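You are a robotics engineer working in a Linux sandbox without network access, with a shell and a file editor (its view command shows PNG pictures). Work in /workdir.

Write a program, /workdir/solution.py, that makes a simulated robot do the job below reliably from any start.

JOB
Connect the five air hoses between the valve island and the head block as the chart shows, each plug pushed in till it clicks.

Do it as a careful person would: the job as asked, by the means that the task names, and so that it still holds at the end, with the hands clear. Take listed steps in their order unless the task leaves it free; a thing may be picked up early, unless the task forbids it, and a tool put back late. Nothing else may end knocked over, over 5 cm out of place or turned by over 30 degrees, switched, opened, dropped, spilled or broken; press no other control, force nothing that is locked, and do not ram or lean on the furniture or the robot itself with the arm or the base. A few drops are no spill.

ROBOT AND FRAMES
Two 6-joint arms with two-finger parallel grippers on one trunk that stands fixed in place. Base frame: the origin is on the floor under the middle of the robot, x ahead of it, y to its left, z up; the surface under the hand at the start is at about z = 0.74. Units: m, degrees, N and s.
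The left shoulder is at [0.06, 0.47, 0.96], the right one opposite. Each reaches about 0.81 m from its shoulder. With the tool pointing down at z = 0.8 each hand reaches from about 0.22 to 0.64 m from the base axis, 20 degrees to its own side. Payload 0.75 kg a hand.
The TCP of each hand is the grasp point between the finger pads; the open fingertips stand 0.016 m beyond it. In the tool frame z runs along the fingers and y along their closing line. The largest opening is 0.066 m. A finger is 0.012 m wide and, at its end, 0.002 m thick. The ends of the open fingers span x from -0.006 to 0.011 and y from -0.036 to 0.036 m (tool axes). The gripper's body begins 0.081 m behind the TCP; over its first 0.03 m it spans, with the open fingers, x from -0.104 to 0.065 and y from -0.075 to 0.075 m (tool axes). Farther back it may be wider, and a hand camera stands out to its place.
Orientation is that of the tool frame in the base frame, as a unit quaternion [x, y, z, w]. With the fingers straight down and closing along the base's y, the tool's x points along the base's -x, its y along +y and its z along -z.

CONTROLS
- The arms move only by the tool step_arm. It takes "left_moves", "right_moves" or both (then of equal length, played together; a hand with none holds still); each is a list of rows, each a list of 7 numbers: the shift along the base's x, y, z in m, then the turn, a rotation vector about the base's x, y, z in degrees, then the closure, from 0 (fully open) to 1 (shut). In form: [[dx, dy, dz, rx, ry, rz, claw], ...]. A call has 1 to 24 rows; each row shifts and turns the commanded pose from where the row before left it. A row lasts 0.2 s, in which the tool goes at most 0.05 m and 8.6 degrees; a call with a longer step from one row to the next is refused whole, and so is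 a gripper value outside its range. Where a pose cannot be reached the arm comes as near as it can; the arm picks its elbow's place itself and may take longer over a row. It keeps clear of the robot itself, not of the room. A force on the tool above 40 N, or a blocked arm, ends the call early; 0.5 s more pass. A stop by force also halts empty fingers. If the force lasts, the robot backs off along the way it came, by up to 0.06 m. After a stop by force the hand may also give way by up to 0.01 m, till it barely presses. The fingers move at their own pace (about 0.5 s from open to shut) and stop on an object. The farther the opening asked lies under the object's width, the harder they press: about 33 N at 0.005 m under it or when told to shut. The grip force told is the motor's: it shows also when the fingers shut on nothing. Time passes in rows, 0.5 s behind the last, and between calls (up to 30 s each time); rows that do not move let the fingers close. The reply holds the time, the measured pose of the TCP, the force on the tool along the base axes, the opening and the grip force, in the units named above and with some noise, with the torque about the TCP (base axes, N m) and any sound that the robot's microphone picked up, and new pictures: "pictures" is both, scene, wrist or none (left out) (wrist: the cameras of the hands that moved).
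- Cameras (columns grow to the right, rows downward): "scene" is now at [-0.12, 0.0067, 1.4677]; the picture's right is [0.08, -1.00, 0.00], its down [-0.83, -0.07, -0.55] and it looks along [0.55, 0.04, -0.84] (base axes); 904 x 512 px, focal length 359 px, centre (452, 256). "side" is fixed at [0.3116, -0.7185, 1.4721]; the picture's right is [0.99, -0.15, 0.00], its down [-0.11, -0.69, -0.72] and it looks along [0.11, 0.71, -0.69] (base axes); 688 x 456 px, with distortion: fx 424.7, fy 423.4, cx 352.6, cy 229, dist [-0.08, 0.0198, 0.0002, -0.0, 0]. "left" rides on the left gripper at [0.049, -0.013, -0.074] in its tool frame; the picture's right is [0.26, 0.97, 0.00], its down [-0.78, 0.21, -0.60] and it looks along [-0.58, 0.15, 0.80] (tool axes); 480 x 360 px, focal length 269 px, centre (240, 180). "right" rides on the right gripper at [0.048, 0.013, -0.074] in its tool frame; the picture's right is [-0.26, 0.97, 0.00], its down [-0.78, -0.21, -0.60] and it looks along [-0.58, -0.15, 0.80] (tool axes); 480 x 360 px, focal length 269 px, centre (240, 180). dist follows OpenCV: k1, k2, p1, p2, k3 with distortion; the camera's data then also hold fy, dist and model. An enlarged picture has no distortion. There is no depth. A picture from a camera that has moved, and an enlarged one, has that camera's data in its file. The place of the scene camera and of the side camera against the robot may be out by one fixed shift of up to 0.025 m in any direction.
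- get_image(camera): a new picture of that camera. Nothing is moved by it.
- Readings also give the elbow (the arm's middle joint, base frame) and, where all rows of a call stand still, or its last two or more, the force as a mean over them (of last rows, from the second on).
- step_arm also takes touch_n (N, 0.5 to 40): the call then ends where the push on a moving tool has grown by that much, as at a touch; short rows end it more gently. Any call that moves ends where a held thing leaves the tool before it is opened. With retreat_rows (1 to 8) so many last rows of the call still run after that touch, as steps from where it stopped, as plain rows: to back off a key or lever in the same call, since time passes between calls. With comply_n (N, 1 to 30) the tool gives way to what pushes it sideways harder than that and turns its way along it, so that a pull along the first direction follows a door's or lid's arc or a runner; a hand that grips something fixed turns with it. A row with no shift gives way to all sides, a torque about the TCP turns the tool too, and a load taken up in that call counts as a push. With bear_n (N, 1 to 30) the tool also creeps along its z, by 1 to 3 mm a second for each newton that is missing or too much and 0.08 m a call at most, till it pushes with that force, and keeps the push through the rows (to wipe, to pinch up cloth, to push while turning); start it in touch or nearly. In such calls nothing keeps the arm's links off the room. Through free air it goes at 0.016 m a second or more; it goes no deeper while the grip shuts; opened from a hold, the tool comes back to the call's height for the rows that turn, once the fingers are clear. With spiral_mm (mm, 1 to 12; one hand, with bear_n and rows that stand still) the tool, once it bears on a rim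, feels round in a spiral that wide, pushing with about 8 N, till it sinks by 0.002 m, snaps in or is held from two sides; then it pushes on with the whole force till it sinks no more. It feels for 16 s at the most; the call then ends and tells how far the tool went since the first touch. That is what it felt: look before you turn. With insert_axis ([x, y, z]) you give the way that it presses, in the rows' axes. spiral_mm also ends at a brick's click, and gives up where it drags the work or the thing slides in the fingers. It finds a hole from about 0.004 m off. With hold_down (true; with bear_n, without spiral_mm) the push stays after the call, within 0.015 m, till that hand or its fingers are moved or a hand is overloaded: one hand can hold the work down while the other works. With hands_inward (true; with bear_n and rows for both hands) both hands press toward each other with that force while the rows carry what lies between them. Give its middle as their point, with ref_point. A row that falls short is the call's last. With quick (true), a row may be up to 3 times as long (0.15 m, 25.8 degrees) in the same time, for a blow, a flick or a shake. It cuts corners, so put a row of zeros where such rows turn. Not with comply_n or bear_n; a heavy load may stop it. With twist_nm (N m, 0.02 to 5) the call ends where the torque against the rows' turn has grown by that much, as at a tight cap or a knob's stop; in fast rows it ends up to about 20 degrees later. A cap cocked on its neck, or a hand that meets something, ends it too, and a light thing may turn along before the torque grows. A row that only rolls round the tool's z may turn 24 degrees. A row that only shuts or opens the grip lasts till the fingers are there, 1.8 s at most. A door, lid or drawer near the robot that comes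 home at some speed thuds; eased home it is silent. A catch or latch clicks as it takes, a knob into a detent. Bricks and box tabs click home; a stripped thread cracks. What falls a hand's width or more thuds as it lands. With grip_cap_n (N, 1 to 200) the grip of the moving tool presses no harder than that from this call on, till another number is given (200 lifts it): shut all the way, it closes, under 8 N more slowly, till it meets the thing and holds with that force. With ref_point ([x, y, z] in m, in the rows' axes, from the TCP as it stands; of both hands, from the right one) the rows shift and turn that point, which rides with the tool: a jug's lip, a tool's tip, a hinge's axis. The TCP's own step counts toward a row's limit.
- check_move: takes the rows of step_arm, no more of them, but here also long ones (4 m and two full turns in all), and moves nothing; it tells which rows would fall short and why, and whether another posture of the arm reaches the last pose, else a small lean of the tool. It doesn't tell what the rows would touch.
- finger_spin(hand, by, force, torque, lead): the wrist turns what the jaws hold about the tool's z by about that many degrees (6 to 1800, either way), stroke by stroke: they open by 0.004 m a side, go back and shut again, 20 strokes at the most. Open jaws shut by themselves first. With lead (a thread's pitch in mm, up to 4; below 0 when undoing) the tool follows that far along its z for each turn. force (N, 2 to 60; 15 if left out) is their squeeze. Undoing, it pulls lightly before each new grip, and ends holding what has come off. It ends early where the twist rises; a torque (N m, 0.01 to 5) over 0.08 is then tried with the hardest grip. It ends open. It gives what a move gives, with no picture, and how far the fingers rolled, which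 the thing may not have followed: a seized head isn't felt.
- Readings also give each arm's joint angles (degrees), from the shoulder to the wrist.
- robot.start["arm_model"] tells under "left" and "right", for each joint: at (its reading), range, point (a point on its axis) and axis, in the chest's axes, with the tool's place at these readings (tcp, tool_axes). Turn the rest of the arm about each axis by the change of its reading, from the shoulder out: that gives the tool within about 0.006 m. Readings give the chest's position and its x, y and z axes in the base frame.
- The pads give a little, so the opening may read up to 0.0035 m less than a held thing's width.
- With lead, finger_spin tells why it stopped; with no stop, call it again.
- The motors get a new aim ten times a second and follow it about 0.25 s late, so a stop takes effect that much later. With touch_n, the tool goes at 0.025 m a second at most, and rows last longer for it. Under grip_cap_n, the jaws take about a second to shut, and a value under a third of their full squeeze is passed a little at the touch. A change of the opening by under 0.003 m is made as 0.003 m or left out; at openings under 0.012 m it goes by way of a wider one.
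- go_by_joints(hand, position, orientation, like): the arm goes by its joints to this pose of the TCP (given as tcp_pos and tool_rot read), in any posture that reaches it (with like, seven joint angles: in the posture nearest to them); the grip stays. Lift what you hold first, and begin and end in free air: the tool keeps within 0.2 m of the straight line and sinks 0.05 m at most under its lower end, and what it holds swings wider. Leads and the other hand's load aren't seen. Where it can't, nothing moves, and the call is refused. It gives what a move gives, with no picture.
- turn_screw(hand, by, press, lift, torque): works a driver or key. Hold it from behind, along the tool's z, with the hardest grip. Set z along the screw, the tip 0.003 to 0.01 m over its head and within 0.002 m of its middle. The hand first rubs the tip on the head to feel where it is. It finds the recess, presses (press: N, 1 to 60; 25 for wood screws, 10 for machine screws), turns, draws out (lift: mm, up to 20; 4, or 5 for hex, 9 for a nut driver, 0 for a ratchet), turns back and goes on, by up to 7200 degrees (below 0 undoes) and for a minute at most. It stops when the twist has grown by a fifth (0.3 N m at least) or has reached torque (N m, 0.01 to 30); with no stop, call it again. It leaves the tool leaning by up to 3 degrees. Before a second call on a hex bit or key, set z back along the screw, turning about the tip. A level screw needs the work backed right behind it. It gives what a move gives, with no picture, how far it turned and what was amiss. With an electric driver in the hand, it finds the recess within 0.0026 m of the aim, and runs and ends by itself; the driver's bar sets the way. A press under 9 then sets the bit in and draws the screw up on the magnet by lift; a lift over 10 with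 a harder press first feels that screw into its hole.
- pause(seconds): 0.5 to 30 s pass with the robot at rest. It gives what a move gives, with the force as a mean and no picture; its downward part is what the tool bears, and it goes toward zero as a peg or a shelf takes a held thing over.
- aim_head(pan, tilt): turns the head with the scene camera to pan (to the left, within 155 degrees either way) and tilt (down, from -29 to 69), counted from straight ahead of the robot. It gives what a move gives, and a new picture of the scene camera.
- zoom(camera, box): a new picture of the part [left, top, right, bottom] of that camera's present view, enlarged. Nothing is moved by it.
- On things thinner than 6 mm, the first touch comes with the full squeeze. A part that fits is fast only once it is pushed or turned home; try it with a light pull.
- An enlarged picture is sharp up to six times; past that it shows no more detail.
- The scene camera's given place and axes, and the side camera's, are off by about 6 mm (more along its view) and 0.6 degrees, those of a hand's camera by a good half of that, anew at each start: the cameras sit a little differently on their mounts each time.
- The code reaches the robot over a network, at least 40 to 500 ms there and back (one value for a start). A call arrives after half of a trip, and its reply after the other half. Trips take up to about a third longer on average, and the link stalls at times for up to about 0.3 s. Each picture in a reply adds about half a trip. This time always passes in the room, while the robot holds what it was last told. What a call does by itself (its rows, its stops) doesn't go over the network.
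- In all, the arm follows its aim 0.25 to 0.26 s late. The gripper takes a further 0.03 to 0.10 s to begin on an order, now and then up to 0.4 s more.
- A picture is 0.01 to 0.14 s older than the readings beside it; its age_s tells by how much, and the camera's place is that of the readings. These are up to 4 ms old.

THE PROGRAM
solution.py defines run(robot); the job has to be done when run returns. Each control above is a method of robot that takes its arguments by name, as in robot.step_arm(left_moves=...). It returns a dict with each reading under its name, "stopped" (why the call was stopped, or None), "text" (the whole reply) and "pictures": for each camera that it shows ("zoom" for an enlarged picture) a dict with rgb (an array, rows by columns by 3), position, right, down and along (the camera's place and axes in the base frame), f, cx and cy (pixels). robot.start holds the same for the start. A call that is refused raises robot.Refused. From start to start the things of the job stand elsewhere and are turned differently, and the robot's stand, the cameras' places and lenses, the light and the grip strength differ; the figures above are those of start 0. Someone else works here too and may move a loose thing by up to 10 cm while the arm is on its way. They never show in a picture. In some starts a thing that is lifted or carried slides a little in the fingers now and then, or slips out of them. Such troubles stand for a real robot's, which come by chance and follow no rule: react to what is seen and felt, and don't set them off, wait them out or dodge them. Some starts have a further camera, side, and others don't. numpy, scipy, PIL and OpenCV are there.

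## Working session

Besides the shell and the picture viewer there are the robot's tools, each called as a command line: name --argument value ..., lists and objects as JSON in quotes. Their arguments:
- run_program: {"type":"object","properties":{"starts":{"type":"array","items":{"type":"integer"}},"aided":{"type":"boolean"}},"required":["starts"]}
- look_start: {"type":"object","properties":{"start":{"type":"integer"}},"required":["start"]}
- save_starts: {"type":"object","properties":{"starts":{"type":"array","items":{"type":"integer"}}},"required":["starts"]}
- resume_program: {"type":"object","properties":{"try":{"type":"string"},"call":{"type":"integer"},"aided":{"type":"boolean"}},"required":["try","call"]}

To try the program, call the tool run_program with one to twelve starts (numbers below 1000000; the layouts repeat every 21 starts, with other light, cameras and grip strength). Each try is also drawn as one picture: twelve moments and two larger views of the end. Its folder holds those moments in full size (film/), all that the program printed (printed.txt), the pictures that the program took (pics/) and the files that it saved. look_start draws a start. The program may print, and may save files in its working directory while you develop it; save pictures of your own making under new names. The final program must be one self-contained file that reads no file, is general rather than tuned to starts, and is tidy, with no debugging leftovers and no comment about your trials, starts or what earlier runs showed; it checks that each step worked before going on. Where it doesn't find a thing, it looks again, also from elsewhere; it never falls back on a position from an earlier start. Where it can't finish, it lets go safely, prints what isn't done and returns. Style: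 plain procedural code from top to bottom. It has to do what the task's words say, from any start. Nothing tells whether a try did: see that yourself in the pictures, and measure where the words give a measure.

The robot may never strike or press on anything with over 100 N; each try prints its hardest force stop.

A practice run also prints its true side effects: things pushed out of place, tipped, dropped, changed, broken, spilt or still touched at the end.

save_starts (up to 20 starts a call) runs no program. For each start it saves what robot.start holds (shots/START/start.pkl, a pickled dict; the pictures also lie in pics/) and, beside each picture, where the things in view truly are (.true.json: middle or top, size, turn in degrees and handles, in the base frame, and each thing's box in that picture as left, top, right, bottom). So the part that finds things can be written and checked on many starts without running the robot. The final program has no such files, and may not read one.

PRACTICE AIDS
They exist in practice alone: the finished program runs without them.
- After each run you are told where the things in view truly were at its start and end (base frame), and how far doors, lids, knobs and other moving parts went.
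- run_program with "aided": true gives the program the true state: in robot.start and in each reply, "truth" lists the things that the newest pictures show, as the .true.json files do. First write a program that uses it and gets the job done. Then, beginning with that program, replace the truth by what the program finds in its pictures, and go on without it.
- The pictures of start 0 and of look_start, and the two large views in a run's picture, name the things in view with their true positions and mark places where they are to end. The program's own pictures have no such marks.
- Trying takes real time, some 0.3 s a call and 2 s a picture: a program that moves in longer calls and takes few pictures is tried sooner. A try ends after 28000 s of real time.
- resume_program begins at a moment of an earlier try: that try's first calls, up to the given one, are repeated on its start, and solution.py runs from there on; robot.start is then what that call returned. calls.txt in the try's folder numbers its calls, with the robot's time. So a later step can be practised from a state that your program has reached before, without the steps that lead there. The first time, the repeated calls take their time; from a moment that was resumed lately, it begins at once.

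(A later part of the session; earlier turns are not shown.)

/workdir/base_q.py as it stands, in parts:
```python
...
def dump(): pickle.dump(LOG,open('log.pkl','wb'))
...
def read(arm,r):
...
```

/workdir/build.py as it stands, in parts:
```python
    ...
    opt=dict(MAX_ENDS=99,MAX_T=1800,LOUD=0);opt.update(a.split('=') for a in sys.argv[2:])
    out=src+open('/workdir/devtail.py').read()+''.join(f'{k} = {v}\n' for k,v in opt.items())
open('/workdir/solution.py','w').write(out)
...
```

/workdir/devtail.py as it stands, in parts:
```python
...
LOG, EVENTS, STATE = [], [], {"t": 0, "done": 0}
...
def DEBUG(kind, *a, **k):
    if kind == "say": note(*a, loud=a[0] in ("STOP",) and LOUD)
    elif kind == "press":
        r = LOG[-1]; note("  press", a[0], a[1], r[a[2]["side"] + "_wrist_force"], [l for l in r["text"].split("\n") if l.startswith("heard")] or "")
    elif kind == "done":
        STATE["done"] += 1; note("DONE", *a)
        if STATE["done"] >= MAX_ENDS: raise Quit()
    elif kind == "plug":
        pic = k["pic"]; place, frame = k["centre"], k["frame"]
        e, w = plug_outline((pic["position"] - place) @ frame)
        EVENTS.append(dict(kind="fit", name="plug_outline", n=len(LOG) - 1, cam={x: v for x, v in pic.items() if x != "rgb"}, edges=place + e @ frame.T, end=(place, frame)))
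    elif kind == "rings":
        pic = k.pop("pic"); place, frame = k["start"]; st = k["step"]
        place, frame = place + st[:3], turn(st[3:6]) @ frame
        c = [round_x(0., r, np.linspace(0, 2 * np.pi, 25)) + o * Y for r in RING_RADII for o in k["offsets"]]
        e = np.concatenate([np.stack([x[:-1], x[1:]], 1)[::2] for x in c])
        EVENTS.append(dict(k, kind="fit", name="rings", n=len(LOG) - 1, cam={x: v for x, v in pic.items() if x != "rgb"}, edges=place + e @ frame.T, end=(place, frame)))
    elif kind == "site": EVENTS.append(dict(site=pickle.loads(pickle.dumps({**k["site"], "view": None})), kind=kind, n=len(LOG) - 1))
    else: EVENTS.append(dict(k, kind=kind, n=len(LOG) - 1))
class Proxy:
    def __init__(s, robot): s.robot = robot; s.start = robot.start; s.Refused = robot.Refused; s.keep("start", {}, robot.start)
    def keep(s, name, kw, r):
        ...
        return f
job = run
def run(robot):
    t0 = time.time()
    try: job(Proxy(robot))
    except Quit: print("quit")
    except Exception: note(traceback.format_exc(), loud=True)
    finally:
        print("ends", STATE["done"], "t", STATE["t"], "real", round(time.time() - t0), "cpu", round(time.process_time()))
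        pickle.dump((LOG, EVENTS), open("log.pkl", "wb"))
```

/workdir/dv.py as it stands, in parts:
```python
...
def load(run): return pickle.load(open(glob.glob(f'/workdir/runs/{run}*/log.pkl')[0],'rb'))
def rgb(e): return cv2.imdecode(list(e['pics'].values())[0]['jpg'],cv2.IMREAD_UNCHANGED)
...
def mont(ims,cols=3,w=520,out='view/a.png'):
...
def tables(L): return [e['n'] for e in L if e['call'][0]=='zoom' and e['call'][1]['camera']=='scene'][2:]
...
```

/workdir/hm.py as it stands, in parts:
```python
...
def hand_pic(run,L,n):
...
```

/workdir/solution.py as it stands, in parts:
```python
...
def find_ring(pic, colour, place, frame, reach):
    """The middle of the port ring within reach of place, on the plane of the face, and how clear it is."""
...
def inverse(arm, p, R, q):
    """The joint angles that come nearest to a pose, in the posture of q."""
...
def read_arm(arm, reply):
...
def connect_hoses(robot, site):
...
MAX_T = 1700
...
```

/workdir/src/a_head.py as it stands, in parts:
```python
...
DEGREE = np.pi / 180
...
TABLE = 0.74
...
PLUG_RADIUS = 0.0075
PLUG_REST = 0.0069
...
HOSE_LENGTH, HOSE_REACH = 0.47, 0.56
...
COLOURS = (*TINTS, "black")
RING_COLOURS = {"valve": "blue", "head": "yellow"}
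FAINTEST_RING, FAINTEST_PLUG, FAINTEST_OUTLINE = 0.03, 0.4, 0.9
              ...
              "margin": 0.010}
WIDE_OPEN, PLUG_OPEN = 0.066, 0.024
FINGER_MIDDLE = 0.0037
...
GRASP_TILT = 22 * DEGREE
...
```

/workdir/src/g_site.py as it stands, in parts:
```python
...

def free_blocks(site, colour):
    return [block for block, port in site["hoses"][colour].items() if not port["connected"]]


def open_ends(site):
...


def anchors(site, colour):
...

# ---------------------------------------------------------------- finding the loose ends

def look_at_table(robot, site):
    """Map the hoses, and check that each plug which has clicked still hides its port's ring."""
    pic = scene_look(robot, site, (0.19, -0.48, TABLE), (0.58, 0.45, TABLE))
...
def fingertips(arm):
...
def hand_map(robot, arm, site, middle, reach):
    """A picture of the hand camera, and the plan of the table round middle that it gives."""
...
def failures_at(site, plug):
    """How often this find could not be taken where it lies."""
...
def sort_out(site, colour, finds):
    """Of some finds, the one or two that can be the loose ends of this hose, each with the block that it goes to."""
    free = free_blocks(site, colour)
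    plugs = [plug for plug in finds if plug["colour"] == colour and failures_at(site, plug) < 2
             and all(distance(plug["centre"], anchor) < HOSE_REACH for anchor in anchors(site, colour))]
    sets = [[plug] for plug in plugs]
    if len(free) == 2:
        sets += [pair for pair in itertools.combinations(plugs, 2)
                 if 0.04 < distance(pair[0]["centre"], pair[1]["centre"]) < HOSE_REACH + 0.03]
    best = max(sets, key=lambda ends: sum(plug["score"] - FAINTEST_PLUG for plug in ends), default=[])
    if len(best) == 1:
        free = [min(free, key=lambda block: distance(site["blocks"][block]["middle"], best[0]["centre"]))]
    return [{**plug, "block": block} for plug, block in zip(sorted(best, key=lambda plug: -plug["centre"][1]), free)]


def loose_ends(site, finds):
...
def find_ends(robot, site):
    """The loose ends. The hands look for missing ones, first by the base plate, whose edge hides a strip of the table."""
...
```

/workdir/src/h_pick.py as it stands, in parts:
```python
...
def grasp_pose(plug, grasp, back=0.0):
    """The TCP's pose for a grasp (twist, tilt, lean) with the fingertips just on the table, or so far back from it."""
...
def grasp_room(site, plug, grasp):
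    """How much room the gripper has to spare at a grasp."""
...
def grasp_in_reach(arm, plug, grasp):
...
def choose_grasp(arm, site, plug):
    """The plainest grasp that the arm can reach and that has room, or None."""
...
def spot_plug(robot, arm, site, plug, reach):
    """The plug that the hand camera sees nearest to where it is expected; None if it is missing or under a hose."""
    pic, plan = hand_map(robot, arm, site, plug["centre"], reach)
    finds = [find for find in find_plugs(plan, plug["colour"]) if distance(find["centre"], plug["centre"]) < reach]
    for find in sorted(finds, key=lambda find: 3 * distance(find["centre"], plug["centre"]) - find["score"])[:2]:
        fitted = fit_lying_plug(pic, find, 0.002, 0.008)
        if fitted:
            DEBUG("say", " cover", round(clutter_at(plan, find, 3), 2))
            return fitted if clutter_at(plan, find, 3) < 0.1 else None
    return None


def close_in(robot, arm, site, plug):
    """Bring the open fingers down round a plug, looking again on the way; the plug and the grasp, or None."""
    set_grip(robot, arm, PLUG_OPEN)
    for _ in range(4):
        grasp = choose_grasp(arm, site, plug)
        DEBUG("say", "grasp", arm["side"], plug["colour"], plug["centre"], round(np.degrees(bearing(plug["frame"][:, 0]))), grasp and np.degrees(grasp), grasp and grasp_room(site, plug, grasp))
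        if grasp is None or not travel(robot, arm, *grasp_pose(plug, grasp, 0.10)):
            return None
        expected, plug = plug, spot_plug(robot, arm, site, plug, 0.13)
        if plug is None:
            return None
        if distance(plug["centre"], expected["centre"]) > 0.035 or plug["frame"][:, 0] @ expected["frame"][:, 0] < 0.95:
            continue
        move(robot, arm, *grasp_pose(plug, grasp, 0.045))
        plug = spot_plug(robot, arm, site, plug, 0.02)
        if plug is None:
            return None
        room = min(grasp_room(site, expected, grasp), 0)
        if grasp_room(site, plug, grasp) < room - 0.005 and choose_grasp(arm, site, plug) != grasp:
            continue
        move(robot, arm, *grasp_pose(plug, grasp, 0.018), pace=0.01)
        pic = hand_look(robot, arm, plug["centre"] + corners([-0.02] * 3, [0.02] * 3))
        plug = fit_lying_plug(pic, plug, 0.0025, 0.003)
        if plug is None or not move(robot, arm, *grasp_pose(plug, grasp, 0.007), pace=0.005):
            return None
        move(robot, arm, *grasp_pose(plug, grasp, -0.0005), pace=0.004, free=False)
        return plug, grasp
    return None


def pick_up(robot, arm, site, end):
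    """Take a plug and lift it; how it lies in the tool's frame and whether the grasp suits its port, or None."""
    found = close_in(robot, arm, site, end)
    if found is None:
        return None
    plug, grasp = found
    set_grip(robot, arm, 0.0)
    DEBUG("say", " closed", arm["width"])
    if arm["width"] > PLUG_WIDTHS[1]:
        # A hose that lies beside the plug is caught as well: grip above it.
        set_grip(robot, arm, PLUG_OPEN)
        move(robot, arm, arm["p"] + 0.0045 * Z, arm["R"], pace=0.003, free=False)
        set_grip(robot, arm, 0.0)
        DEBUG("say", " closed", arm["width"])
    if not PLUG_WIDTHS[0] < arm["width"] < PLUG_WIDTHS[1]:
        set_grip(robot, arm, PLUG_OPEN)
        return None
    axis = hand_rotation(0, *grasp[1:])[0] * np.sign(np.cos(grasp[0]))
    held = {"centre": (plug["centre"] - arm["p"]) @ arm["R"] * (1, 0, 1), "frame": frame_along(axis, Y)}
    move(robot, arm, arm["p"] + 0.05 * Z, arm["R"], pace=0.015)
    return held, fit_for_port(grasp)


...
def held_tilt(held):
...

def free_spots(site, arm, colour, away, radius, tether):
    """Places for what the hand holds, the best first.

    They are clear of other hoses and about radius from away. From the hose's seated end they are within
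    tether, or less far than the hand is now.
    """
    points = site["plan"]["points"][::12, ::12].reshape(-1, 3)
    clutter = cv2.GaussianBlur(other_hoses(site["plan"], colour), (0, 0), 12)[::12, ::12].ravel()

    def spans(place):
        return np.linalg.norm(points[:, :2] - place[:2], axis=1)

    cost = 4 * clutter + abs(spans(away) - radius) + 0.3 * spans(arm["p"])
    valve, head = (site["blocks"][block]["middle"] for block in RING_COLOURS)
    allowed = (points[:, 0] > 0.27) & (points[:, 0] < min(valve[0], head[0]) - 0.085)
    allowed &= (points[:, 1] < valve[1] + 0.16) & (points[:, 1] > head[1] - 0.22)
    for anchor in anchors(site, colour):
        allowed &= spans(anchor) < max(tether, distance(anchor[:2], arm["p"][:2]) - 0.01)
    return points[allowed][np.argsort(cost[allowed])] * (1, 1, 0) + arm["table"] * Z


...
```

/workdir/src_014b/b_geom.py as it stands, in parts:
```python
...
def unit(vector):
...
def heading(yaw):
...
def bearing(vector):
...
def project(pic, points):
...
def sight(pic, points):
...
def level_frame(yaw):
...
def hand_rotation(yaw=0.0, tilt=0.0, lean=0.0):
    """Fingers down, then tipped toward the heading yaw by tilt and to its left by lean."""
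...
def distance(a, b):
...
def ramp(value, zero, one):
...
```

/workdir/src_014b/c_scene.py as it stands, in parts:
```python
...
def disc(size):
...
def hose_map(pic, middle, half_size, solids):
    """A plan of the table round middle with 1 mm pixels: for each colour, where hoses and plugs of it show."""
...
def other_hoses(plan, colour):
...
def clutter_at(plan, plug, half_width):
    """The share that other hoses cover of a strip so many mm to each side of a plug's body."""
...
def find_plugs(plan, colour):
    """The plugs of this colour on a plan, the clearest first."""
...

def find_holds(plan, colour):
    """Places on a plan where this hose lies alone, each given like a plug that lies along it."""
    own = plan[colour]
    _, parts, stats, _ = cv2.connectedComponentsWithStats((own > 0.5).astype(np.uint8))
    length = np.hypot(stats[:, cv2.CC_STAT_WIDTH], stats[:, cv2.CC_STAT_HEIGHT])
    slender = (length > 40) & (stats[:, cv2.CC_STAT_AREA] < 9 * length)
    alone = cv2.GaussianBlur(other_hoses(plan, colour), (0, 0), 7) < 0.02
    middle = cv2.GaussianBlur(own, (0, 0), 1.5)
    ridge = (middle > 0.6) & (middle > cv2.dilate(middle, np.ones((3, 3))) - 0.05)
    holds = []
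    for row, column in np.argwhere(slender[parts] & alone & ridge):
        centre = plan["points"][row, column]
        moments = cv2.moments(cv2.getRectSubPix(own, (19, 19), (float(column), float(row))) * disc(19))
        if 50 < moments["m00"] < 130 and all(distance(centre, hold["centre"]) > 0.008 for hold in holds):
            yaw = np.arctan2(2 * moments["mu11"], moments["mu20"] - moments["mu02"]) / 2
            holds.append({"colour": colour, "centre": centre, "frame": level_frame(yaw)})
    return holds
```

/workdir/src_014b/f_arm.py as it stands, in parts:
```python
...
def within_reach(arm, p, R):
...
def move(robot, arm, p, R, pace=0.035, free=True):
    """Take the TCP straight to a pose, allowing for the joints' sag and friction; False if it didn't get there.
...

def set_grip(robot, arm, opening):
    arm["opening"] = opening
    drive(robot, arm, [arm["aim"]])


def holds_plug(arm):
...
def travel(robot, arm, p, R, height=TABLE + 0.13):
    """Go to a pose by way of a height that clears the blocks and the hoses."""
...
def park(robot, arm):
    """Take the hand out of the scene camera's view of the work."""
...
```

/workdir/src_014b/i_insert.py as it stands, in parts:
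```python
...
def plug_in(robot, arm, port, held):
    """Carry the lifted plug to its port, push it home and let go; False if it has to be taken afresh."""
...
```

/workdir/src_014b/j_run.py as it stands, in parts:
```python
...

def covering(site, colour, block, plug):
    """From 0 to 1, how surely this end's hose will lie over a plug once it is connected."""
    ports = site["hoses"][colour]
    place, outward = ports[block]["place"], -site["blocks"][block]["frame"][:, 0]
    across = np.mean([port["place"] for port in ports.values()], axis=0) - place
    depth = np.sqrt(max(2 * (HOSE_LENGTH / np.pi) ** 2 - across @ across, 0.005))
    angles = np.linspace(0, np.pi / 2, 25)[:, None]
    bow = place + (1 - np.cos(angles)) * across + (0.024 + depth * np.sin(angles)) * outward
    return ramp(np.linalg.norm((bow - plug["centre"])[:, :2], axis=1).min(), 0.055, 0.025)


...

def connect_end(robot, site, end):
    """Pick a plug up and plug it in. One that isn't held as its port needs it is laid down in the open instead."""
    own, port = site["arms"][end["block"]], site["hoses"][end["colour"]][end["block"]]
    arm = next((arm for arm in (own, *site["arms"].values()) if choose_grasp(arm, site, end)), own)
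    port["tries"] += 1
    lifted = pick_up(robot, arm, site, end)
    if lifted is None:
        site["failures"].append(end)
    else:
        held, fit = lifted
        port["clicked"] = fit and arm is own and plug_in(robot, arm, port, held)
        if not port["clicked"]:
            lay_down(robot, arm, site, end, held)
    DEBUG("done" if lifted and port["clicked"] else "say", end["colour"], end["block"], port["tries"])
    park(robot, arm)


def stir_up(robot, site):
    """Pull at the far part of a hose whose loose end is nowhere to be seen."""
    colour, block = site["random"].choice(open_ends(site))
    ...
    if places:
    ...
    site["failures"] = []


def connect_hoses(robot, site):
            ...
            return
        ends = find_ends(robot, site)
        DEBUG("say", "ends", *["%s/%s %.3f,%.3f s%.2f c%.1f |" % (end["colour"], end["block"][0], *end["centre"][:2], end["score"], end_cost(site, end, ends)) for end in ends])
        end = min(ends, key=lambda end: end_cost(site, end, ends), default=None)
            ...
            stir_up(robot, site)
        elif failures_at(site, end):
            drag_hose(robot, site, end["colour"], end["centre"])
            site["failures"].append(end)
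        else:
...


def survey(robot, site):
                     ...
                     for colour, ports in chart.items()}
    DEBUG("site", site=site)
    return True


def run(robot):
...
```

View /workdir/view/a.png

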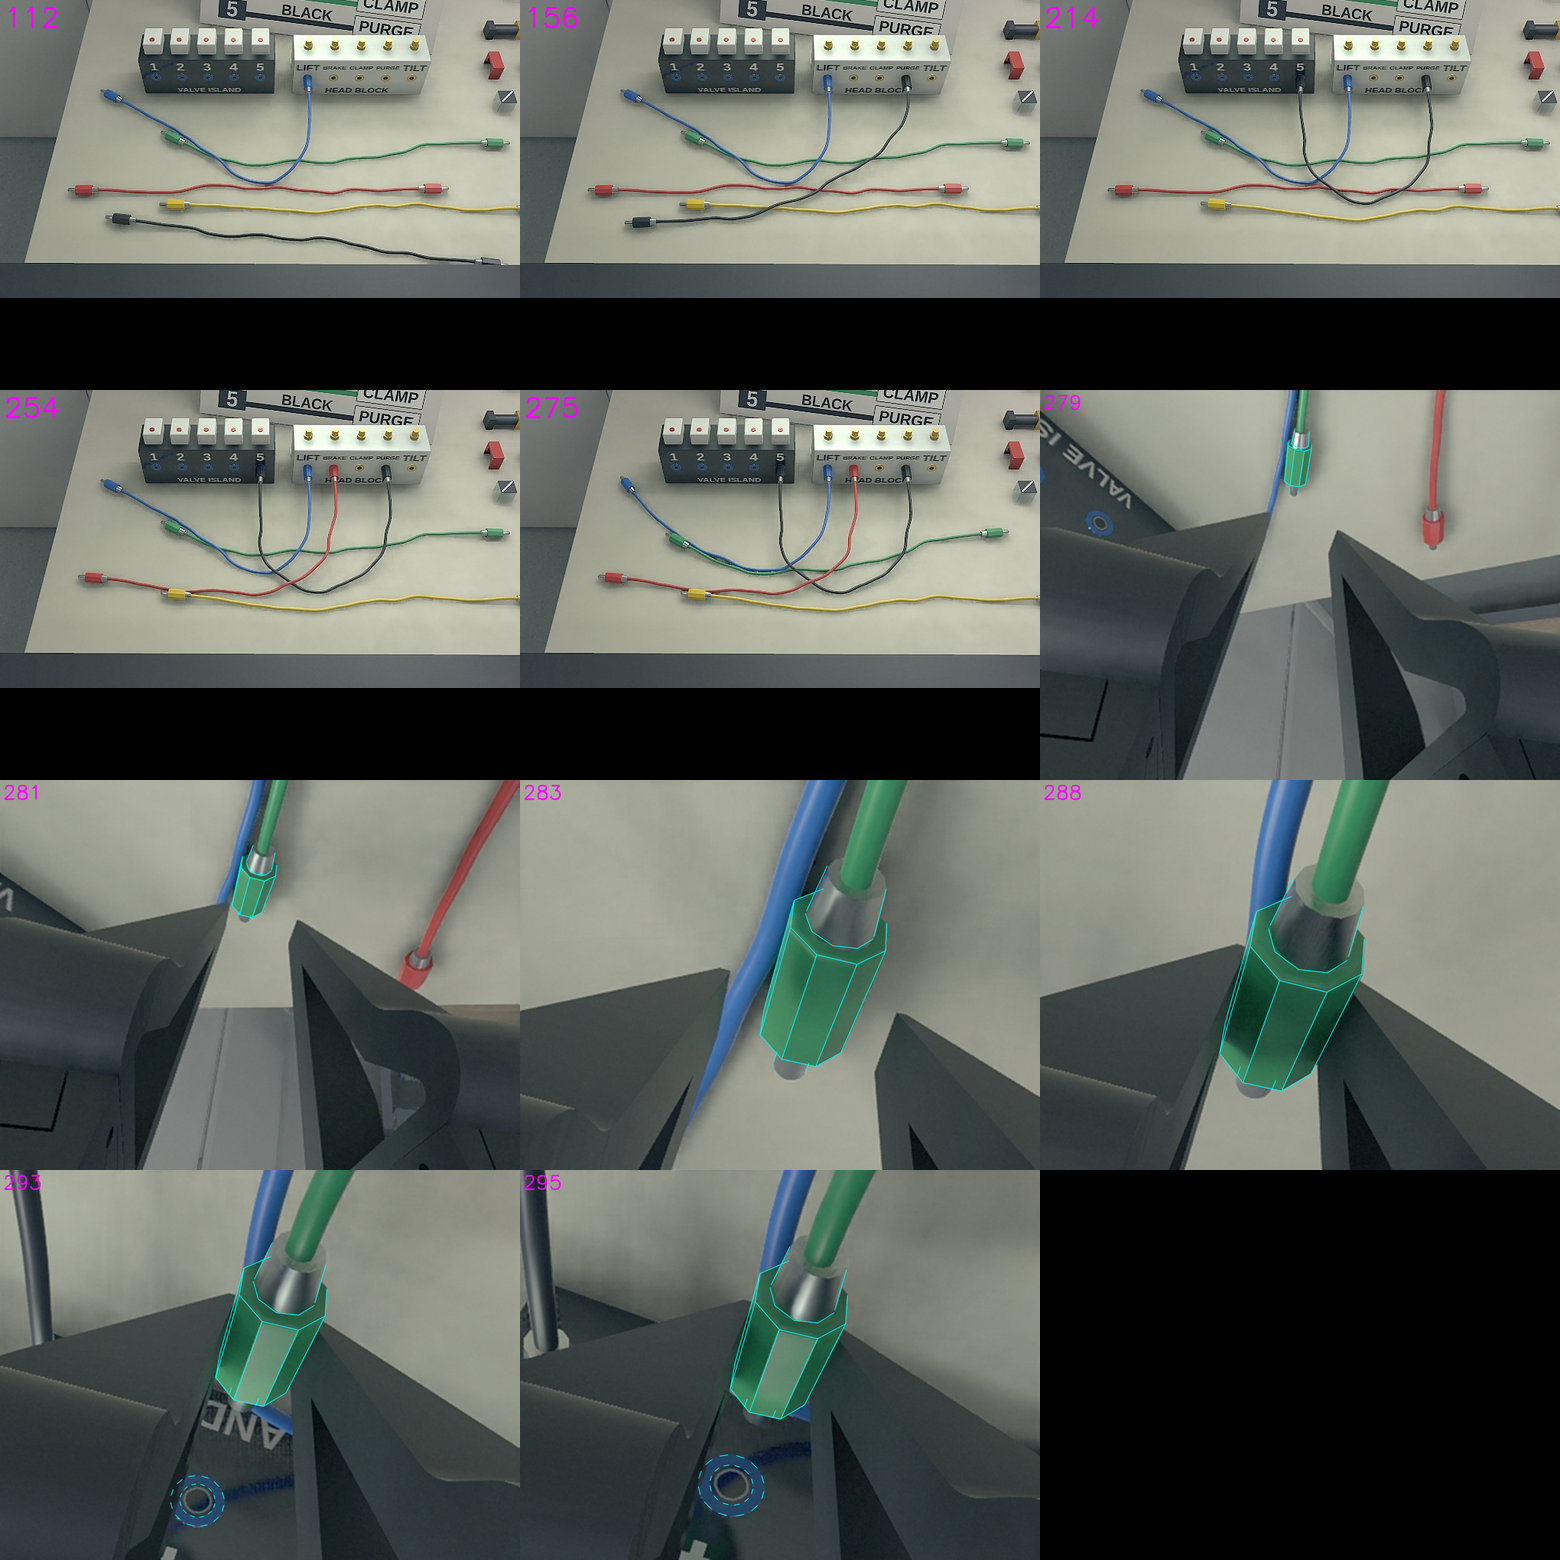

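```bash
cd /workdir; export OMP_NUM_THREADS=1; cat > t19.py <<'E'
from hm import *
from multiprocessing import Pool
def one(run):
    L,E=load(run);out=[]
    T=open(glob.glob(f'runs/{run}*/trace.txt')[0]).read().split('\n')
    col=None;last=None
    for i,l in enumerate(T):
        w=l.split()
        if len(w)<4: continue
        if w[2]=='grasp': col=w[4]
        if w[2]=='ends': last=None
        if w[2]=='cover': last=int(w[0]);c=np.array(T[i-1].split('[')[1].split(']')[0].split(),float)
        if w[2]=='closed' and last:
            arm,pic=hand_pic(run,L,last)
            plan=hose_map(pic,c,(.07,.07),fingertips(arm))
            ev=[e for e in E if e['kind']=='fit' and e['n']==last][-1]
            f=dict(colour=col,centre=ev['end'][0],frame=ev['end'][1])
            F=sorted(find_plugs(plan,col),key=lambda g:distance(g['centre'],c))
            nxt=[m for m in T[i+1:i+40] if ' held ' in m or ' lay ' in m or ' ends ' in m]
            if F: out.append((run[-2:],last,col,[round(clutter_at(plan,F[0],h),3) for h in (3,12,14)],float(w[3]),int(nxt[0].split()[0]) if nxt and ' held ' in nxt[0] else None))
            last=None
    return out
if __name__=='__main__':
    O=[o for x in Pool(2).map(one,sys.argv[1:],1) for o in x];pickle.dump(O,open('t19.pkl','wb'))
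    print(len(O))
    for o in sorted(O,key=lambda o:-o[3][1]):
        if o[3][2]>.005: print(o)
E
time python3 t19.py 015_start6{0,1,3,4,5,6,7,8,9} 015_start7{0,1,2}
```

```text
141
('68', 48, 'green', [0.0, 0.14, 0.13], 0.0129, 55)
('68', 281, 'green', [0.0, 0.131, 0.121], 0.0129, 288)
('70', 125, 'black', [0.0, 0.039, 0.072], 0.0127, 132)
('68', 260, 'green', [0.0, 0.034, 0.077], 0.0129, 267)
('70', 146, 'black', [0.0, 0.019, 0.038], 0.0133, 153)
('71', 45, 'blue', [0.0, 0.007, 0.006], 0.013, 52)
('63', 247, 'red', [0.0, 0.006, 0.016], 0.0129, 254)
('67', 359, 'blue', [0.0, 0.005, 0.018], 0.0132, 366)
('60', 160, 'blue', [0.0, 0.004, 0.01], 0.0129, 167)
('69', 330, 'red', [0.0, 0.004, 0.016], 0.0126, 336)
real	0m24.943s
user	0m35.757s
sys	0m4.261s
```

```bash
cd /workdir; cp -r src src_015; python3 - <<'E'
def sub(f,a,b):
    s=open(f).read(); assert s.count(a)==1,(f,a,s.count(a)); open(f,'w').write(s.replace(a,b))
def between(f,a,b,new):
    s=open(f).read(); i=s.index(a); j=s.index(b,i) if b else len(s); open(f,'w').write(s[:i]+new+s[j:])
c='src/c_scene.py';f='src/f_arm.py';g='src/g_site.py';h='src/h_pick.py';j='src/j_run.py'
between(c,'def find_holds',None,'''def find_holds(plan, colour):
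    """Places on a plan where this hose can be pinched, each given like a plug that lies along it."""
    own = plan[colour]
    _, parts, stats, _ = cv2.connectedComponentsWithStats((own > 0.5).astype(np.uint8))
    long_parts = np.hypot(stats[:, cv2.CC_STAT_WIDTH], stats[:, cv2.CC_STAT_HEIGHT]) > 30
    clutter = cv2.GaussianBlur(other_hoses(plan, colour), (0, 0), 7)
    middle = cv2.GaussianBlur(own, (0, 0), 1.5)
    ridge = (middle > 0.6) & (middle > cv2.dilate(middle, np.ones((3, 3))) - 0.05)
    holds = []
    for row, column in np.argwhere(long_parts[parts] & ridge & (clutter < 0.25)):
        centre = plan["points"][row, column]
        moments = cv2.moments(cv2.getRectSubPix(own, (19, 19), (float(column), float(row))) * disc(19))
        if 50 < moments["m00"] < 130 and all(distance(centre, hold["centre"]) > 0.008 for hold in holds):
            yaw = np.arctan2(2 * moments["mu11"], moments["mu20"] - moments["mu02"]) / 2
            holds.append({"colour": colour, "centre": centre, "frame": level_frame(yaw), "clutter": clutter[row, column]})
    return holds
''')
sub(f,'''def set_grip(robot, arm, opening):''','''def feel_way(robot, arm, start, end, R, step, give):
    """Go along a line in small steps; stop where something holds the hand back by more than give."""
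    for goal in np.linspace(start, end, int(distance(start, end) / step) + 2)[1:]:
        if not move(robot, arm, goal, R, pace=step, free=False) or (goal - arm["p"]) @ unit(end - start) > give:
            return


def set_grip(robot, arm, opening):''')
sub(g,'''def free_blocks(site, colour):''','''def before_faces(site, point):
    """How far a point lies in front of the blocks' faces."""
    return min(block["middle"][0] for block in site["blocks"].values()) - point[..., 0]


def free_blocks(site, colour):''')
sub(g,'''

# ---------------------------------------------------------------- finding the loose ends
''','''

def covering(site, colour, block, points):
    """From 0 to 1, how surely this end's hose will lie over each of some points once it is connected."""
    ports = site["hoses"][colour]
    place, outward = ports[block]["place"], -site["blocks"][block]["frame"][:, 0]
    across = np.mean([port["place"] for port in ports.values()], axis=0) - place
    depth = np.sqrt(max(2 * (HOSE_LENGTH / np.pi) ** 2 - across @ across, 0.005))
    angles = np.linspace(0, np.pi / 2, 25)[:, None]
    bow = place + (1 - np.cos(angles)) * across + (0.024 + depth * np.sin(angles)) * outward
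    return ramp(np.linalg.norm((bow - points[..., None, :])[..., :2], axis=-1).min(axis=-1), 0.055, 0.025)


def threat(site, colour, points):
    """From 0 to 1, how surely a hose of another colour will come to lie over each of some points."""
    covers = [covering(site, other, block, points) for other, block in open_ends(site) if other != colour]
    return np.max(covers, axis=0, initial=0.0)


# ---------------------------------------------------------------- finding the loose ends
''')
sub(g,'''failures_at(site, plug) < 2
''','''failures_at(site, plug) < 7 * plug["score"] - 1.5
''')
sub(h,'''            return fitted if clutter_at(plan, find, 3) < 0.1 else None''','''            return {**fitted, "crowded": clutter_at(plan, find, 12) > 0.03} if clutter_at(plan, find, 3) < 0.1 else None''')
sub(h,'''    """Bring the open fingers down round a plug, looking again on the way; the plug and the grasp, or None."""''',
'''    """Bring the open fingers down round a plug, looking again on the way; the plug and the grasp, or None.

    They stay above a hose that lies close beside the plug, so that it isn't taken along.
    """''')
sub(h,'''grasp_pose(plug, grasp, -0.0005), pace=0.004, free=False)''','''grasp_pose(plug, grasp, 0.005 if plug["crowded"] else -0.0005), pace=0.004, free=False)''')
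sub(h,'''    move(robot, arm, arm["p"] + 0.05 * Z, arm["R"], pace=0.015)
''','''    outward = max(0.07 - before_faces(site, arm["p"]), 0)
    if outward > 0.01:
        move(robot, arm, arm["p"] + 0.015 * Z - outward * X, arm["R"], pace=0.008)
    move(robot, arm, arm["p"] + 0.05 * Z, arm["R"], pace=0.015)
''')
between(h,'def free_spots',None,'''def free_spots(site, arm, colour, plug_place, shift):
    """Places for the hand, the best first, to which it can draw a plug by about this shift so that it lies in the open."""
    points = site["plan"]["points"][::12, ::12].reshape(-1, 3)
    clutter = cv2.GaussianBlur(other_hoses(site["plan"], colour), (0, 0), 12)[::12, ::12].ravel()
    way, lead = (points - plug_place) * (1, 1, 0), distance(plug_place[:2], arm["p"][:2])
    spots = (points + lead * unit(way)) * (1, 1, 0) + arm["table"] * Z
    cost = 4 * clutter + 0.12 * threat(site, colour, points) + abs(np.linalg.norm(way, axis=1) - shift)
    cost += 0.3 * np.linalg.norm(spots - arm["p"], axis=1) + 3 * np.maximum(0.085 - before_faces(site, points), 0)
    valve, head = (site["blocks"][block]["middle"] for block in RING_COLOURS)
    allowed = (spots[:, 0] > 0.27) & (before_faces(site, spots) > 0.085)
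    allowed &= (spots[:, 1] < valve[1] + 0.17) & (spots[:, 1] > head[1] - 0.22)
    for anchor in anchors(site, colour):
        allowed &= np.linalg.norm(spots - anchor, axis=1) < HOSE_LENGTH - 0.04 - lead
    return spots[allowed][np.argsort(cost[allowed])]


def lay_down(robot, arm, site, end, held):
    """Lay the plug in the hand level on a free spot where its own arm can take it well, and let go."""
    taker = site["arms"][end["block"]]
    flipped = held["frame"][0, 0] > 0
    tilt = np.clip(held_tilt(held) * (-1 if flipped else 1), 0, 35 * DEGREE)
    rest = max(0.019, (hand_rotation(0, tilt) @ -held["centre"])[2] + PLUG_RADIUS + 0.002)
    spots = free_spots(site, arm, end["colour"], arm["p"], 0.0) if holds_plug(arm) else []
    for spot, yaw in itertools.product(spots, taker["sign"] * np.radians([65, 35])):
        p, R = spot + rest * Z, hand_rotation(yaw + flipped * np.pi, tilt)
        laid = {"centre": spot + 0.01 * heading(yaw), "frame": level_frame(yaw)}
        if within_reach(arm, p, R) and grasp_in_reach(taker, laid, (0, GRASP_TILT, 0)):
            DEBUG("say", " lay down", p, np.degrees(bearing(-R[:, 0])))
            if travel(robot, arm, p + 0.03 * Z, R, TABLE + 0.10):
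                move(robot, arm, p, R, pace=0.008, free=False)
            break
    set_grip(robot, arm, PLUG_OPEN)


def choose_hold(site, colour, place):
    """An arm, a place on the hose, the nearer this one the better, and a grasp by which it can be taken; or None."""
    options = []
    for hold in find_holds(site["plan"], colour):
        if all(distance(hold["centre"], anchor) > 0.12 for anchor in anchors(site, colour)):
            cost = distance(hold["centre"], place) + 0.6 * hold["clutter"] + site["random"].uniform(0, 0.05)
            cost += 0.05 * failures_at(site, hold)
            options += [(cost + 0.15 * abs(lean), hold, (twist, 0.0, lean))
                        for twist in (0.0, np.pi) for lean in np.radians([0, 10, -10, 20, -20])]
    for _, hold, grasp in sorted(options, key=lambda option: option[0]):
        for arm in sorted(site["arms"].values(), key=lambda arm: -arm["sign"] * hold["centre"][1]):
            if grasp_room(site, hold, grasp) > 0.003 and grasp_in_reach(arm, hold, grasp):
                return arm, hold, grasp
    return None


def pinch_hose(robot, arm, site, hold, grasp):
    """Look at a hose from close by, set the fingertips on the table round it and shut them; False if it isn't held."""
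    set_grip(robot, arm, HOSE_OPEN)
    if not travel(robot, arm, *grasp_pose(hold, grasp, 0.05)):
        return False
    plan = hand_map(robot, arm, site, hold["centre"], 0.03)[1]
    seen = [other for other in find_holds(plan, hold["colour"]) if distance(other["centre"], hold["centre"]) < 0.03
            and abs(other["frame"][:, 0] @ hold["frame"][:, 0]) > 0.8]
    if not seen:
        return False
    best = min(seen, key=lambda other: distance(other["centre"], hold["centre"]) + 0.2 * other["clutter"])
    hold = {**hold, "centre": np.r_[best["centre"][:2], arm["table"] + PLUG_REST]}
    (above, R), (below, _) = (grasp_pose(hold, grasp, back) for back in (0.011, -0.006))
    if move(robot, arm, above, R, pace=0.01):
        feel_way(robot, arm, above, below, R, 0.002, 0.003)
        set_grip(robot, arm, 0.0)
    DEBUG("say", " closed", arm["width"], arm["p"][2])
    return arm["opening"] == 0 and arm["width"] > 0.001


def drag_hose(robot, site, colour, place):
    """Pull a plug that is at this place but can't be taken into the open, by its hose, as far as that gives."""
    choice = choose_hold(site, colour, place)
    DEBUG("say", "DRAG", colour, place, choice and (choice[0]["side"], choice[1]["centre"]))
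    if choice is None:
        return
    arm, hold, grasp = choice
    if pinch_hose(robot, arm, site, hold, grasp):
        lifted, R = arm["p"] + 0.04 * Z, arm["R"]
        spots = (np.r_[spot[:2], lifted[2]] for spot in free_spots(site, arm, colour, place, 0.09))
        spot = next((spot for spot in spots if within_reach(arm, spot, R)), lifted)
        DEBUG("say", " lay down", spot)
        move(robot, arm, lifted, R, pace=0.01, free=False)
        feel_way(robot, arm, lifted, spot, R, 0.012, 0.011)
        DEBUG("say", " pulled", arm["p"], arm["width"])
        move(robot, arm, arm["p"] - 0.025 * Z, R, pace=0.01, free=False)
    else:
        site["failures"].append(hold)
    set_grip(robot, arm, PLUG_OPEN)
    park(robot, arm)
''')
sub('src/a_head.py','WIDE_OPEN, PLUG_OPEN = 0.066, 0.024','WIDE_OPEN, PLUG_OPEN, HOSE_OPEN = 0.066, 0.024, 0.018')
between(j,'def covering','def stir_up','''def harm(site, end, ends):
    """How many other loose plugs the hose of this end will lie over once it is connected."""
    return sum(covering(site, end["colour"], end["block"], other["centre"])
               for other in ends if other["colour"] != end["colour"])


def cramped(site, end):
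    """From 0 to 1, how surely a plug lies where plugs seated over it would shut it in."""
    aside = min(abs(end["centre"][1] - block["middle"][1]) for block in site["blocks"].values())
    return ramp(before_faces(site, end["centre"]), 0.075, 0.055) * ramp(aside, 0.14, 0.12)


def end_cost(site, end, ends):
    """How bad it is to take this end next. No hose shall come to lie over a loose plug or push it out of sight."""
    port = site["hoses"][end["colour"]][end["block"]]
    urgency = cramped(site, end) * ramp(end["score"], 0.5, 0.7)
    cost = port["tries"] + failures_at(site, end) + 1.5 * len(free_blocks(site, end["colour"]))
    cost += 10 * harm(site, end, ends) * (1 - urgency) - 12 * urgency - 3 * threat(site, end["colour"], end["centre"])
    cost += 5 * before_faces(site, end["centre"]) - 5 * ramp(end["centre"][0], 0.28, 0.24) + 0.3 * (end["block"] == "head")
    cost += 3 * ramp(clutter_at(site["plan"], end, 16), 0, 0.1) + 5 * ramp(end["score"], 0.7, FAINTEST_PLUG)
    for other in ends:
        if other["colour"] == end["colour"] and other is not end:
            cost += 2 * ramp(distance(port["place"], other["centre"]), 0.42, 0.6) + harm(site, other, ends)
    return cost


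def connect_end(robot, site, end, ends):
    """Pick a plug up and plug it in.

    It is laid down in the open instead if it isn't held as its port needs it, or was only taken to get it off the blocks.
    """
    own, port = site["arms"][end["block"]], site["hoses"][end["colour"]][end["block"]]
    arm = next((arm for arm in (own, *site["arms"].values()) if choose_grasp(arm, site, end)), own)
    too_early = cramped(site, end) > 0.3 and harm(site, end, ends) > 0.5
    port["tries"] += 1
    lifted = pick_up(robot, arm, site, end)
    if lifted is None:
        site["failures"].append(end)
    else:
        held, fit = lifted
        port["clicked"] = fit and arm is own and not too_early and plug_in(robot, arm, port, held)
        if not port["clicked"]:
            lay_down(robot, arm, site, end, held)
    DEBUG("done" if lifted and port["clicked"] else "say", end["colour"], end["block"], port["tries"])
    park(robot, arm)


''')
sub(j,'''        elif failures_at(site, end):
''','''        elif failures_at(site, end) % 2:
''')
sub(j,'''            connect_end(robot, site, end)
''','''            connect_end(robot, site, end, ends)
''')
sub(j,'''        ends = find_ends(robot, site)
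''','''        DEBUG("site", site=site)
        ends = find_ends(robot, site)
''')
E
cat src/j_run.py | sed -n 50,80p
```

```text
def stir_up(robot, site):
    """Pull at the far part of a hose whose loose end is nowhere to be seen."""
    colour, block = site["random"].choice(open_ends(site))
    start = next(port["place"] for other, port in site["hoses"][colour].items() if other != block)
    places = [hold["centre"] for hold in find_holds(site["plan"], colour)]
    if places:
        drag_hose(robot, site, colour, max(places, key=lambda place: distance(place, start) * site["random"].uniform(0.7, 1)))
    site["failures"] = []


def connect_hoses(robot, site):
    look_at_table(robot, site)
    for _ in range(MOST_ROUNDS):
        if not open_ends(site):
            return
        DEBUG("site", site=site)
        ends = find_ends(robot, site)
        DEBUG("say", "ends", *["%s/%s %.3f,%.3f s%.2f c%.1f |" % (end["colour"], end["block"][0], *end["centre"][:2], end["score"], end_cost(site, end, ends)) for end in ends])
        end = min(ends, key=lambda end: end_cost(site, end, ends), default=None)
        if end is None:
            stir_up(robot, site)
        elif failures_at(site, end) % 2:
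            drag_hose(robot, site, end["colour"], end["centre"])
            site["failures"].append(end)
        else:
            connect_end(robot, site, end, ends)
        look_at_table(robot, site)
```

```bash
cd /workdir; export OMP_NUM_THREADS=1; python3 - <<'E'
def sub(f,a,b):
    s=open(f).read(); assert s.count(a)==1,(f,a,s.count(a)); open(f,'w').write(s.replace(a,b))
sub('src/h_pick.py','''        allowed &= np.linalg.norm(spots - anchor, axis=1) < HOSE_LENGTH - 0.04 - lead
''','''        allowed &= np.linalg.norm(spots - anchor, axis=1) < max(HOSE_LENGTH - 0.04 - lead, distance(arm["p"], anchor))
''')
sub('devtail.py','''    elif kind == "site": EVENTS.append(dict(site=pickle.loads(pickle.dumps({**k["site"], "view": None})), kind=kind, n=len(LOG) - 1))''',
'''    elif kind == "site":
        s = pickle.loads(pickle.dumps({**k["site"], "view": None, "plan": None}))
        for a in s["arms"].values(): a["camera"]["rgb"] = None
        EVENTS.append(dict(site=s, kind=kind, n=len(LOG) - 1))''')
sub('devtail.py','''job = run
''','''job = run
RESUME = None
def resumed(robot):
    import base64
    site = pickle.loads(base64.b64decode(RESUME))
    for a in site["arms"].values(): a["camera"]["rgb"] = np.zeros((360, 480, 3), np.uint8)
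    site["view"] = robot.aim_head(pan=0, tilt=55)["pictures"]["scene"]
    connect_hoses(robot, site)
    print("open", open_ends(site))
''')
sub('devtail.py','''    try: job(Proxy(robot))''','''    try: (resumed if RESUME else job)(Proxy(robot))''')
E
cat > resume.py <<'E'
# resume.py run n [MAX_T=..]: dev build that goes on from the round that begins at about call n
from dv import *
import base64,subprocess
run,n=sys.argv[1],int(sys.argv[2]);L,E=load(run)
n=max(m for m in tables(L) if m<=n)
S=[ev for ev in E if ev['kind']=='site' and ev['n']<=n];site=S[-1]['site']
if S[-1]['n']!=n:
    for l in open(glob.glob(f'runs/{run}*/trace.txt')[0]):
        w=l.split()
        if len(w)>4 and w[2]=='DONE' and int(w[0])<=n: site['hoses'][w[3]][w[4]].update(clicked=True,connected=True)
    for arm in site['arms'].values():
        read_arm(arm,next(x for x in L[n::-1] if arm['side']+'_gripper_width' in x))
        mv=[ev for ev in E if ev['kind']=='move' and ev['side']==arm['side'] and ev['n']<=n][-1]
        arm.update(sag=mv['sag'],slack=np.zeros(6),aim=inverse(arm,mv['p'],mv['R'],arm['at'])+mv['sag'],opening=PLUG_OPEN);arm['camera']['rgb']=None
    m=tables(L)[0];pic={**L[m]['pics']['zoom'],'rgb':rgb(L[m])};pic['position']=pic['position']+site['scene_shift']
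    for B in site['blocks'].values(): B['bare_ring']=np.median([find_ring(pic,p['colour'],p['place'],B['frame'],.01)[1] for p in B['ports']])
site['failures']=[]
subprocess.run(['python3','build.py','dev']+sys.argv[3:])
open('solution.py','a').write('RESUME = %r\n'%base64.b64encode(pickle.dumps(site)).decode())
print('call',n,'t',L[n].get('t'),open_ends(site))
E
python3 resume.py 015_start69 340 MAX_T=1500; sed -n 338,343p runs/015_start69/calls.txt | cut -c1-150; wc solution.py
```

```text
call 340 t None [('red', 'valve'), ('blue', 'valve'), ('yellow', 'valve')]
338 646.1 s step_arm
339 650.0 s step_arm
340 650.3 s zoom
341 658.9 s step_arm
342 659.8 s zoom
343 667.3 s step_arm
 1501  9433 85945 solution.py
```

```bash
cd /workdir; export OMP_NUM_THREADS=1; cat > t20.py <<'E'
# offline planner view: run:n ...
from dv import *
import time
class Fake:
    def __init__(s,pic): s.pic=pic
    def zoom(s,**k): return {'pictures':{'zoom':s.pic}}
ims=[]
for a in sys.argv[1:]:
    run,n=a.split(':');L,E=load(run);n=min(tables(L),key=lambda m:abs(m-int(n)))
    site=[ev for ev in E if ev['kind']=='site'][0]['site'];site['view']={**L[0]['pics']['scene'],'rgb':np.zeros((512,904,3))}
    for l in open(glob.glob(f'runs/{run}*/trace.txt')[0]):
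        w=l.split()
        if len(w)>4 and w[2]=='DONE' and int(w[0])<=n: site['hoses'][w[3]][w[4]].update(clicked=True)
    for m in (tables(L)[0],n):
        pic={**L[m]['pics']['zoom'],'rgb':rgb(L[m])};look_at_table(Fake(pic),site)
    finds=[plug for colour in COLOURS if free_blocks(site, colour) for plug in find_plugs(site["plan"], colour)]
    ends=loose_ends(site,finds);ends.sort(key=lambda e:end_cost(site,e,ends[:]) if 0 else 0)
    print(a,*["%s/%s %.2f,%.2f s%.1f c%.1f |" % (end["colour"][:3], end["block"][0], *end["centre"][:2], end["score"], end_cost(site, end, ends)) for end in ends])
    im=(255*(pic['rgb']/255.)**.7).astype('uint8');P=lambda p:tuple(project({**pic,'position':pic['position']+site['scene_shift']},p).astype(int))
    best=min(ends,key=lambda e:end_cost(site,e,ends),default=None)
    for end in ends:
        cv2.circle(im,P(end['centre']),14,(255,0,255),1+2*(end is best))
    for end in [best] if best else []:
        for h in find_holds(site['plan'],end['colour']): cv2.circle(im,P(h['centre']),1,(255,255,255),-1)
        for k in range(3):
            t=time.time();c=choose_hold(site,end['colour'],end['centre'])
            if c:
                arm,h,g=c;cv2.line(im,P(h['centre']-.012*h['frame'][:,1]),P(h['centre']+.012*h['frame'][:,1]),(0,255,255),2)
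                arm['p']=h['centre'];sp=free_spots(site,arm,end['colour'],end['centre'],.09)
                if len(sp): cv2.arrowedLine(im,P(h['centre']),P(sp[0]),(255,255,255),1)
                print('   ',arm['side'],h['centre'],round(float(h['clutter']),2),np.degrees(g),sp[:1],round(time.time()-t,1))
    ims.append(im[20:430,60:840])
mont(ims,2,780)
E
python3 t20.py 015_start68:315 015_start68:522 015_start69:340 015_start69:469 015_start69:39 015_start68:39
```

```text
015_start68:315 red/v 0.34,0.26 s1.0 c12.4 | blu/v 0.52,0.18 s1.0 c-13.5 | yel/v 0.31,0.13 s1.0 c5.3 | yel/h 0.30,-0.39 s1.0 c5.9 | gre/h 0.42,-0.31 s1.0 c2.3 |
    right [ 0.39  -0.05   0.747] 0.0 [0. 0. 0.] [[ 0.409 -0.15   0.74 ]] 0.7
    right [ 0.375 -0.039  0.747] 0.0 [0. 0. 0.] [[ 0.379 -0.112  0.74 ]] 0.7
    right [ 0.375 -0.039  0.747] 0.0 [0. 0. 0.] [[ 0.379 -0.112  0.74 ]] 0.8
015_start68:522
015_start69:340 red/v 0.52,0.10 s1.0 c-12.0 | blu/v 0.47,0.20 s1.0 c-7.5 | yel/v 0.26,0.15 s1.0 c9.9 |
    right [ 0.381 -0.129  0.747] 0.0 [0. 0. 0.] [[ 0.44 -0.2   0.74]] 0.4
    right [ 0.391 -0.115  0.747] 0.02 [0. 0. 0.] [[ 0.44  -0.245  0.74 ]] 0.5
    right [ 0.391 -0.115  0.747] 0.02 [0. 0. 0.] [[ 0.44  -0.245  0.74 ]] 0.5
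015_start69:469 red/v 0.49,0.15 s0.7 c-7.3 |
    left [0.472 0.098 0.747] 0.02 [  0.   0. -20.] [[0.36  0.194 0.741]] 0.4
    left [0.472 0.098 0.747] 0.02 [  0.   0. -20.] [[0.36  0.194 0.741]] 0.4
    left [0.472 0.098 0.747] 0.02 [  0.   0. -20.] [[0.36  0.194 0.741]] 0.3
015_start69:39 red/v 0.51,0.10 s1.0 c-8.1 | red/h 0.41,-0.41 s1.0 c4.0 | blu/v 0.48,0.22 s1.0 c6.1 | blu/h 0.49,-0.31 s1.0 c4.4 | yel/v 0.26,0.15 s1.0 c13.1 | yel/h 0.25,-0.37 s1.0 c5.5 | gre/v 0.40,0.22 s1.0 c3.6 | gre/h 0.38,-0.30 s1.0 c4.0 | bla/v 0.30,0.28 s0.9 c4.1 | bla/h 0.30,-0.25 s0.9 c5.6 |
    left [0.479 0.025 0.747] 0.06 [180.   0.  20.] [[0.374 0.234 0.741]] 0.9
    left [0.481 0.033 0.747] 0.1 [180.   0.  20.] [[0.38  0.228 0.741]] 0.7
    left [0.479 0.025 0.747] 0.06 [180.   0.  20.] [[0.374 0.234 0.741]] 0.9
015_start68:39 red/v 0.33,0.27 s1.0 c15.0 | red/h 0.34,-0.25 s1.0 c5.3 | blu/v 0.52,0.28 s1.0 c13.1 | blu/h 0.47,-0.24 s1.0 c-9.6 | yel/v 0.31,0.13 s1.0 c6.5 | yel/h 0.30,-0.39 s1.0 c15.5 | gre/v 0.50,0.15 s1.0 c-11.6 | gre/h 0.41,-0.37 s1.0 c3.9 | bla/v 0.29,0.21 s1.0 c4.2 |
    left [0.489 0.11  0.747] 0.08 [  0.   0. -20.] [[0.424 0.257 0.739]] 0.6
    left [0.482 0.078 0.747] 0.03 [  0.   0. -20.] [[0.367 0.259 0.739]] 0.8
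    left [0.488 0.102 0.747] 0.08 [  0.   0. -20.] [[0.404 0.261 0.739]] 0.6
```

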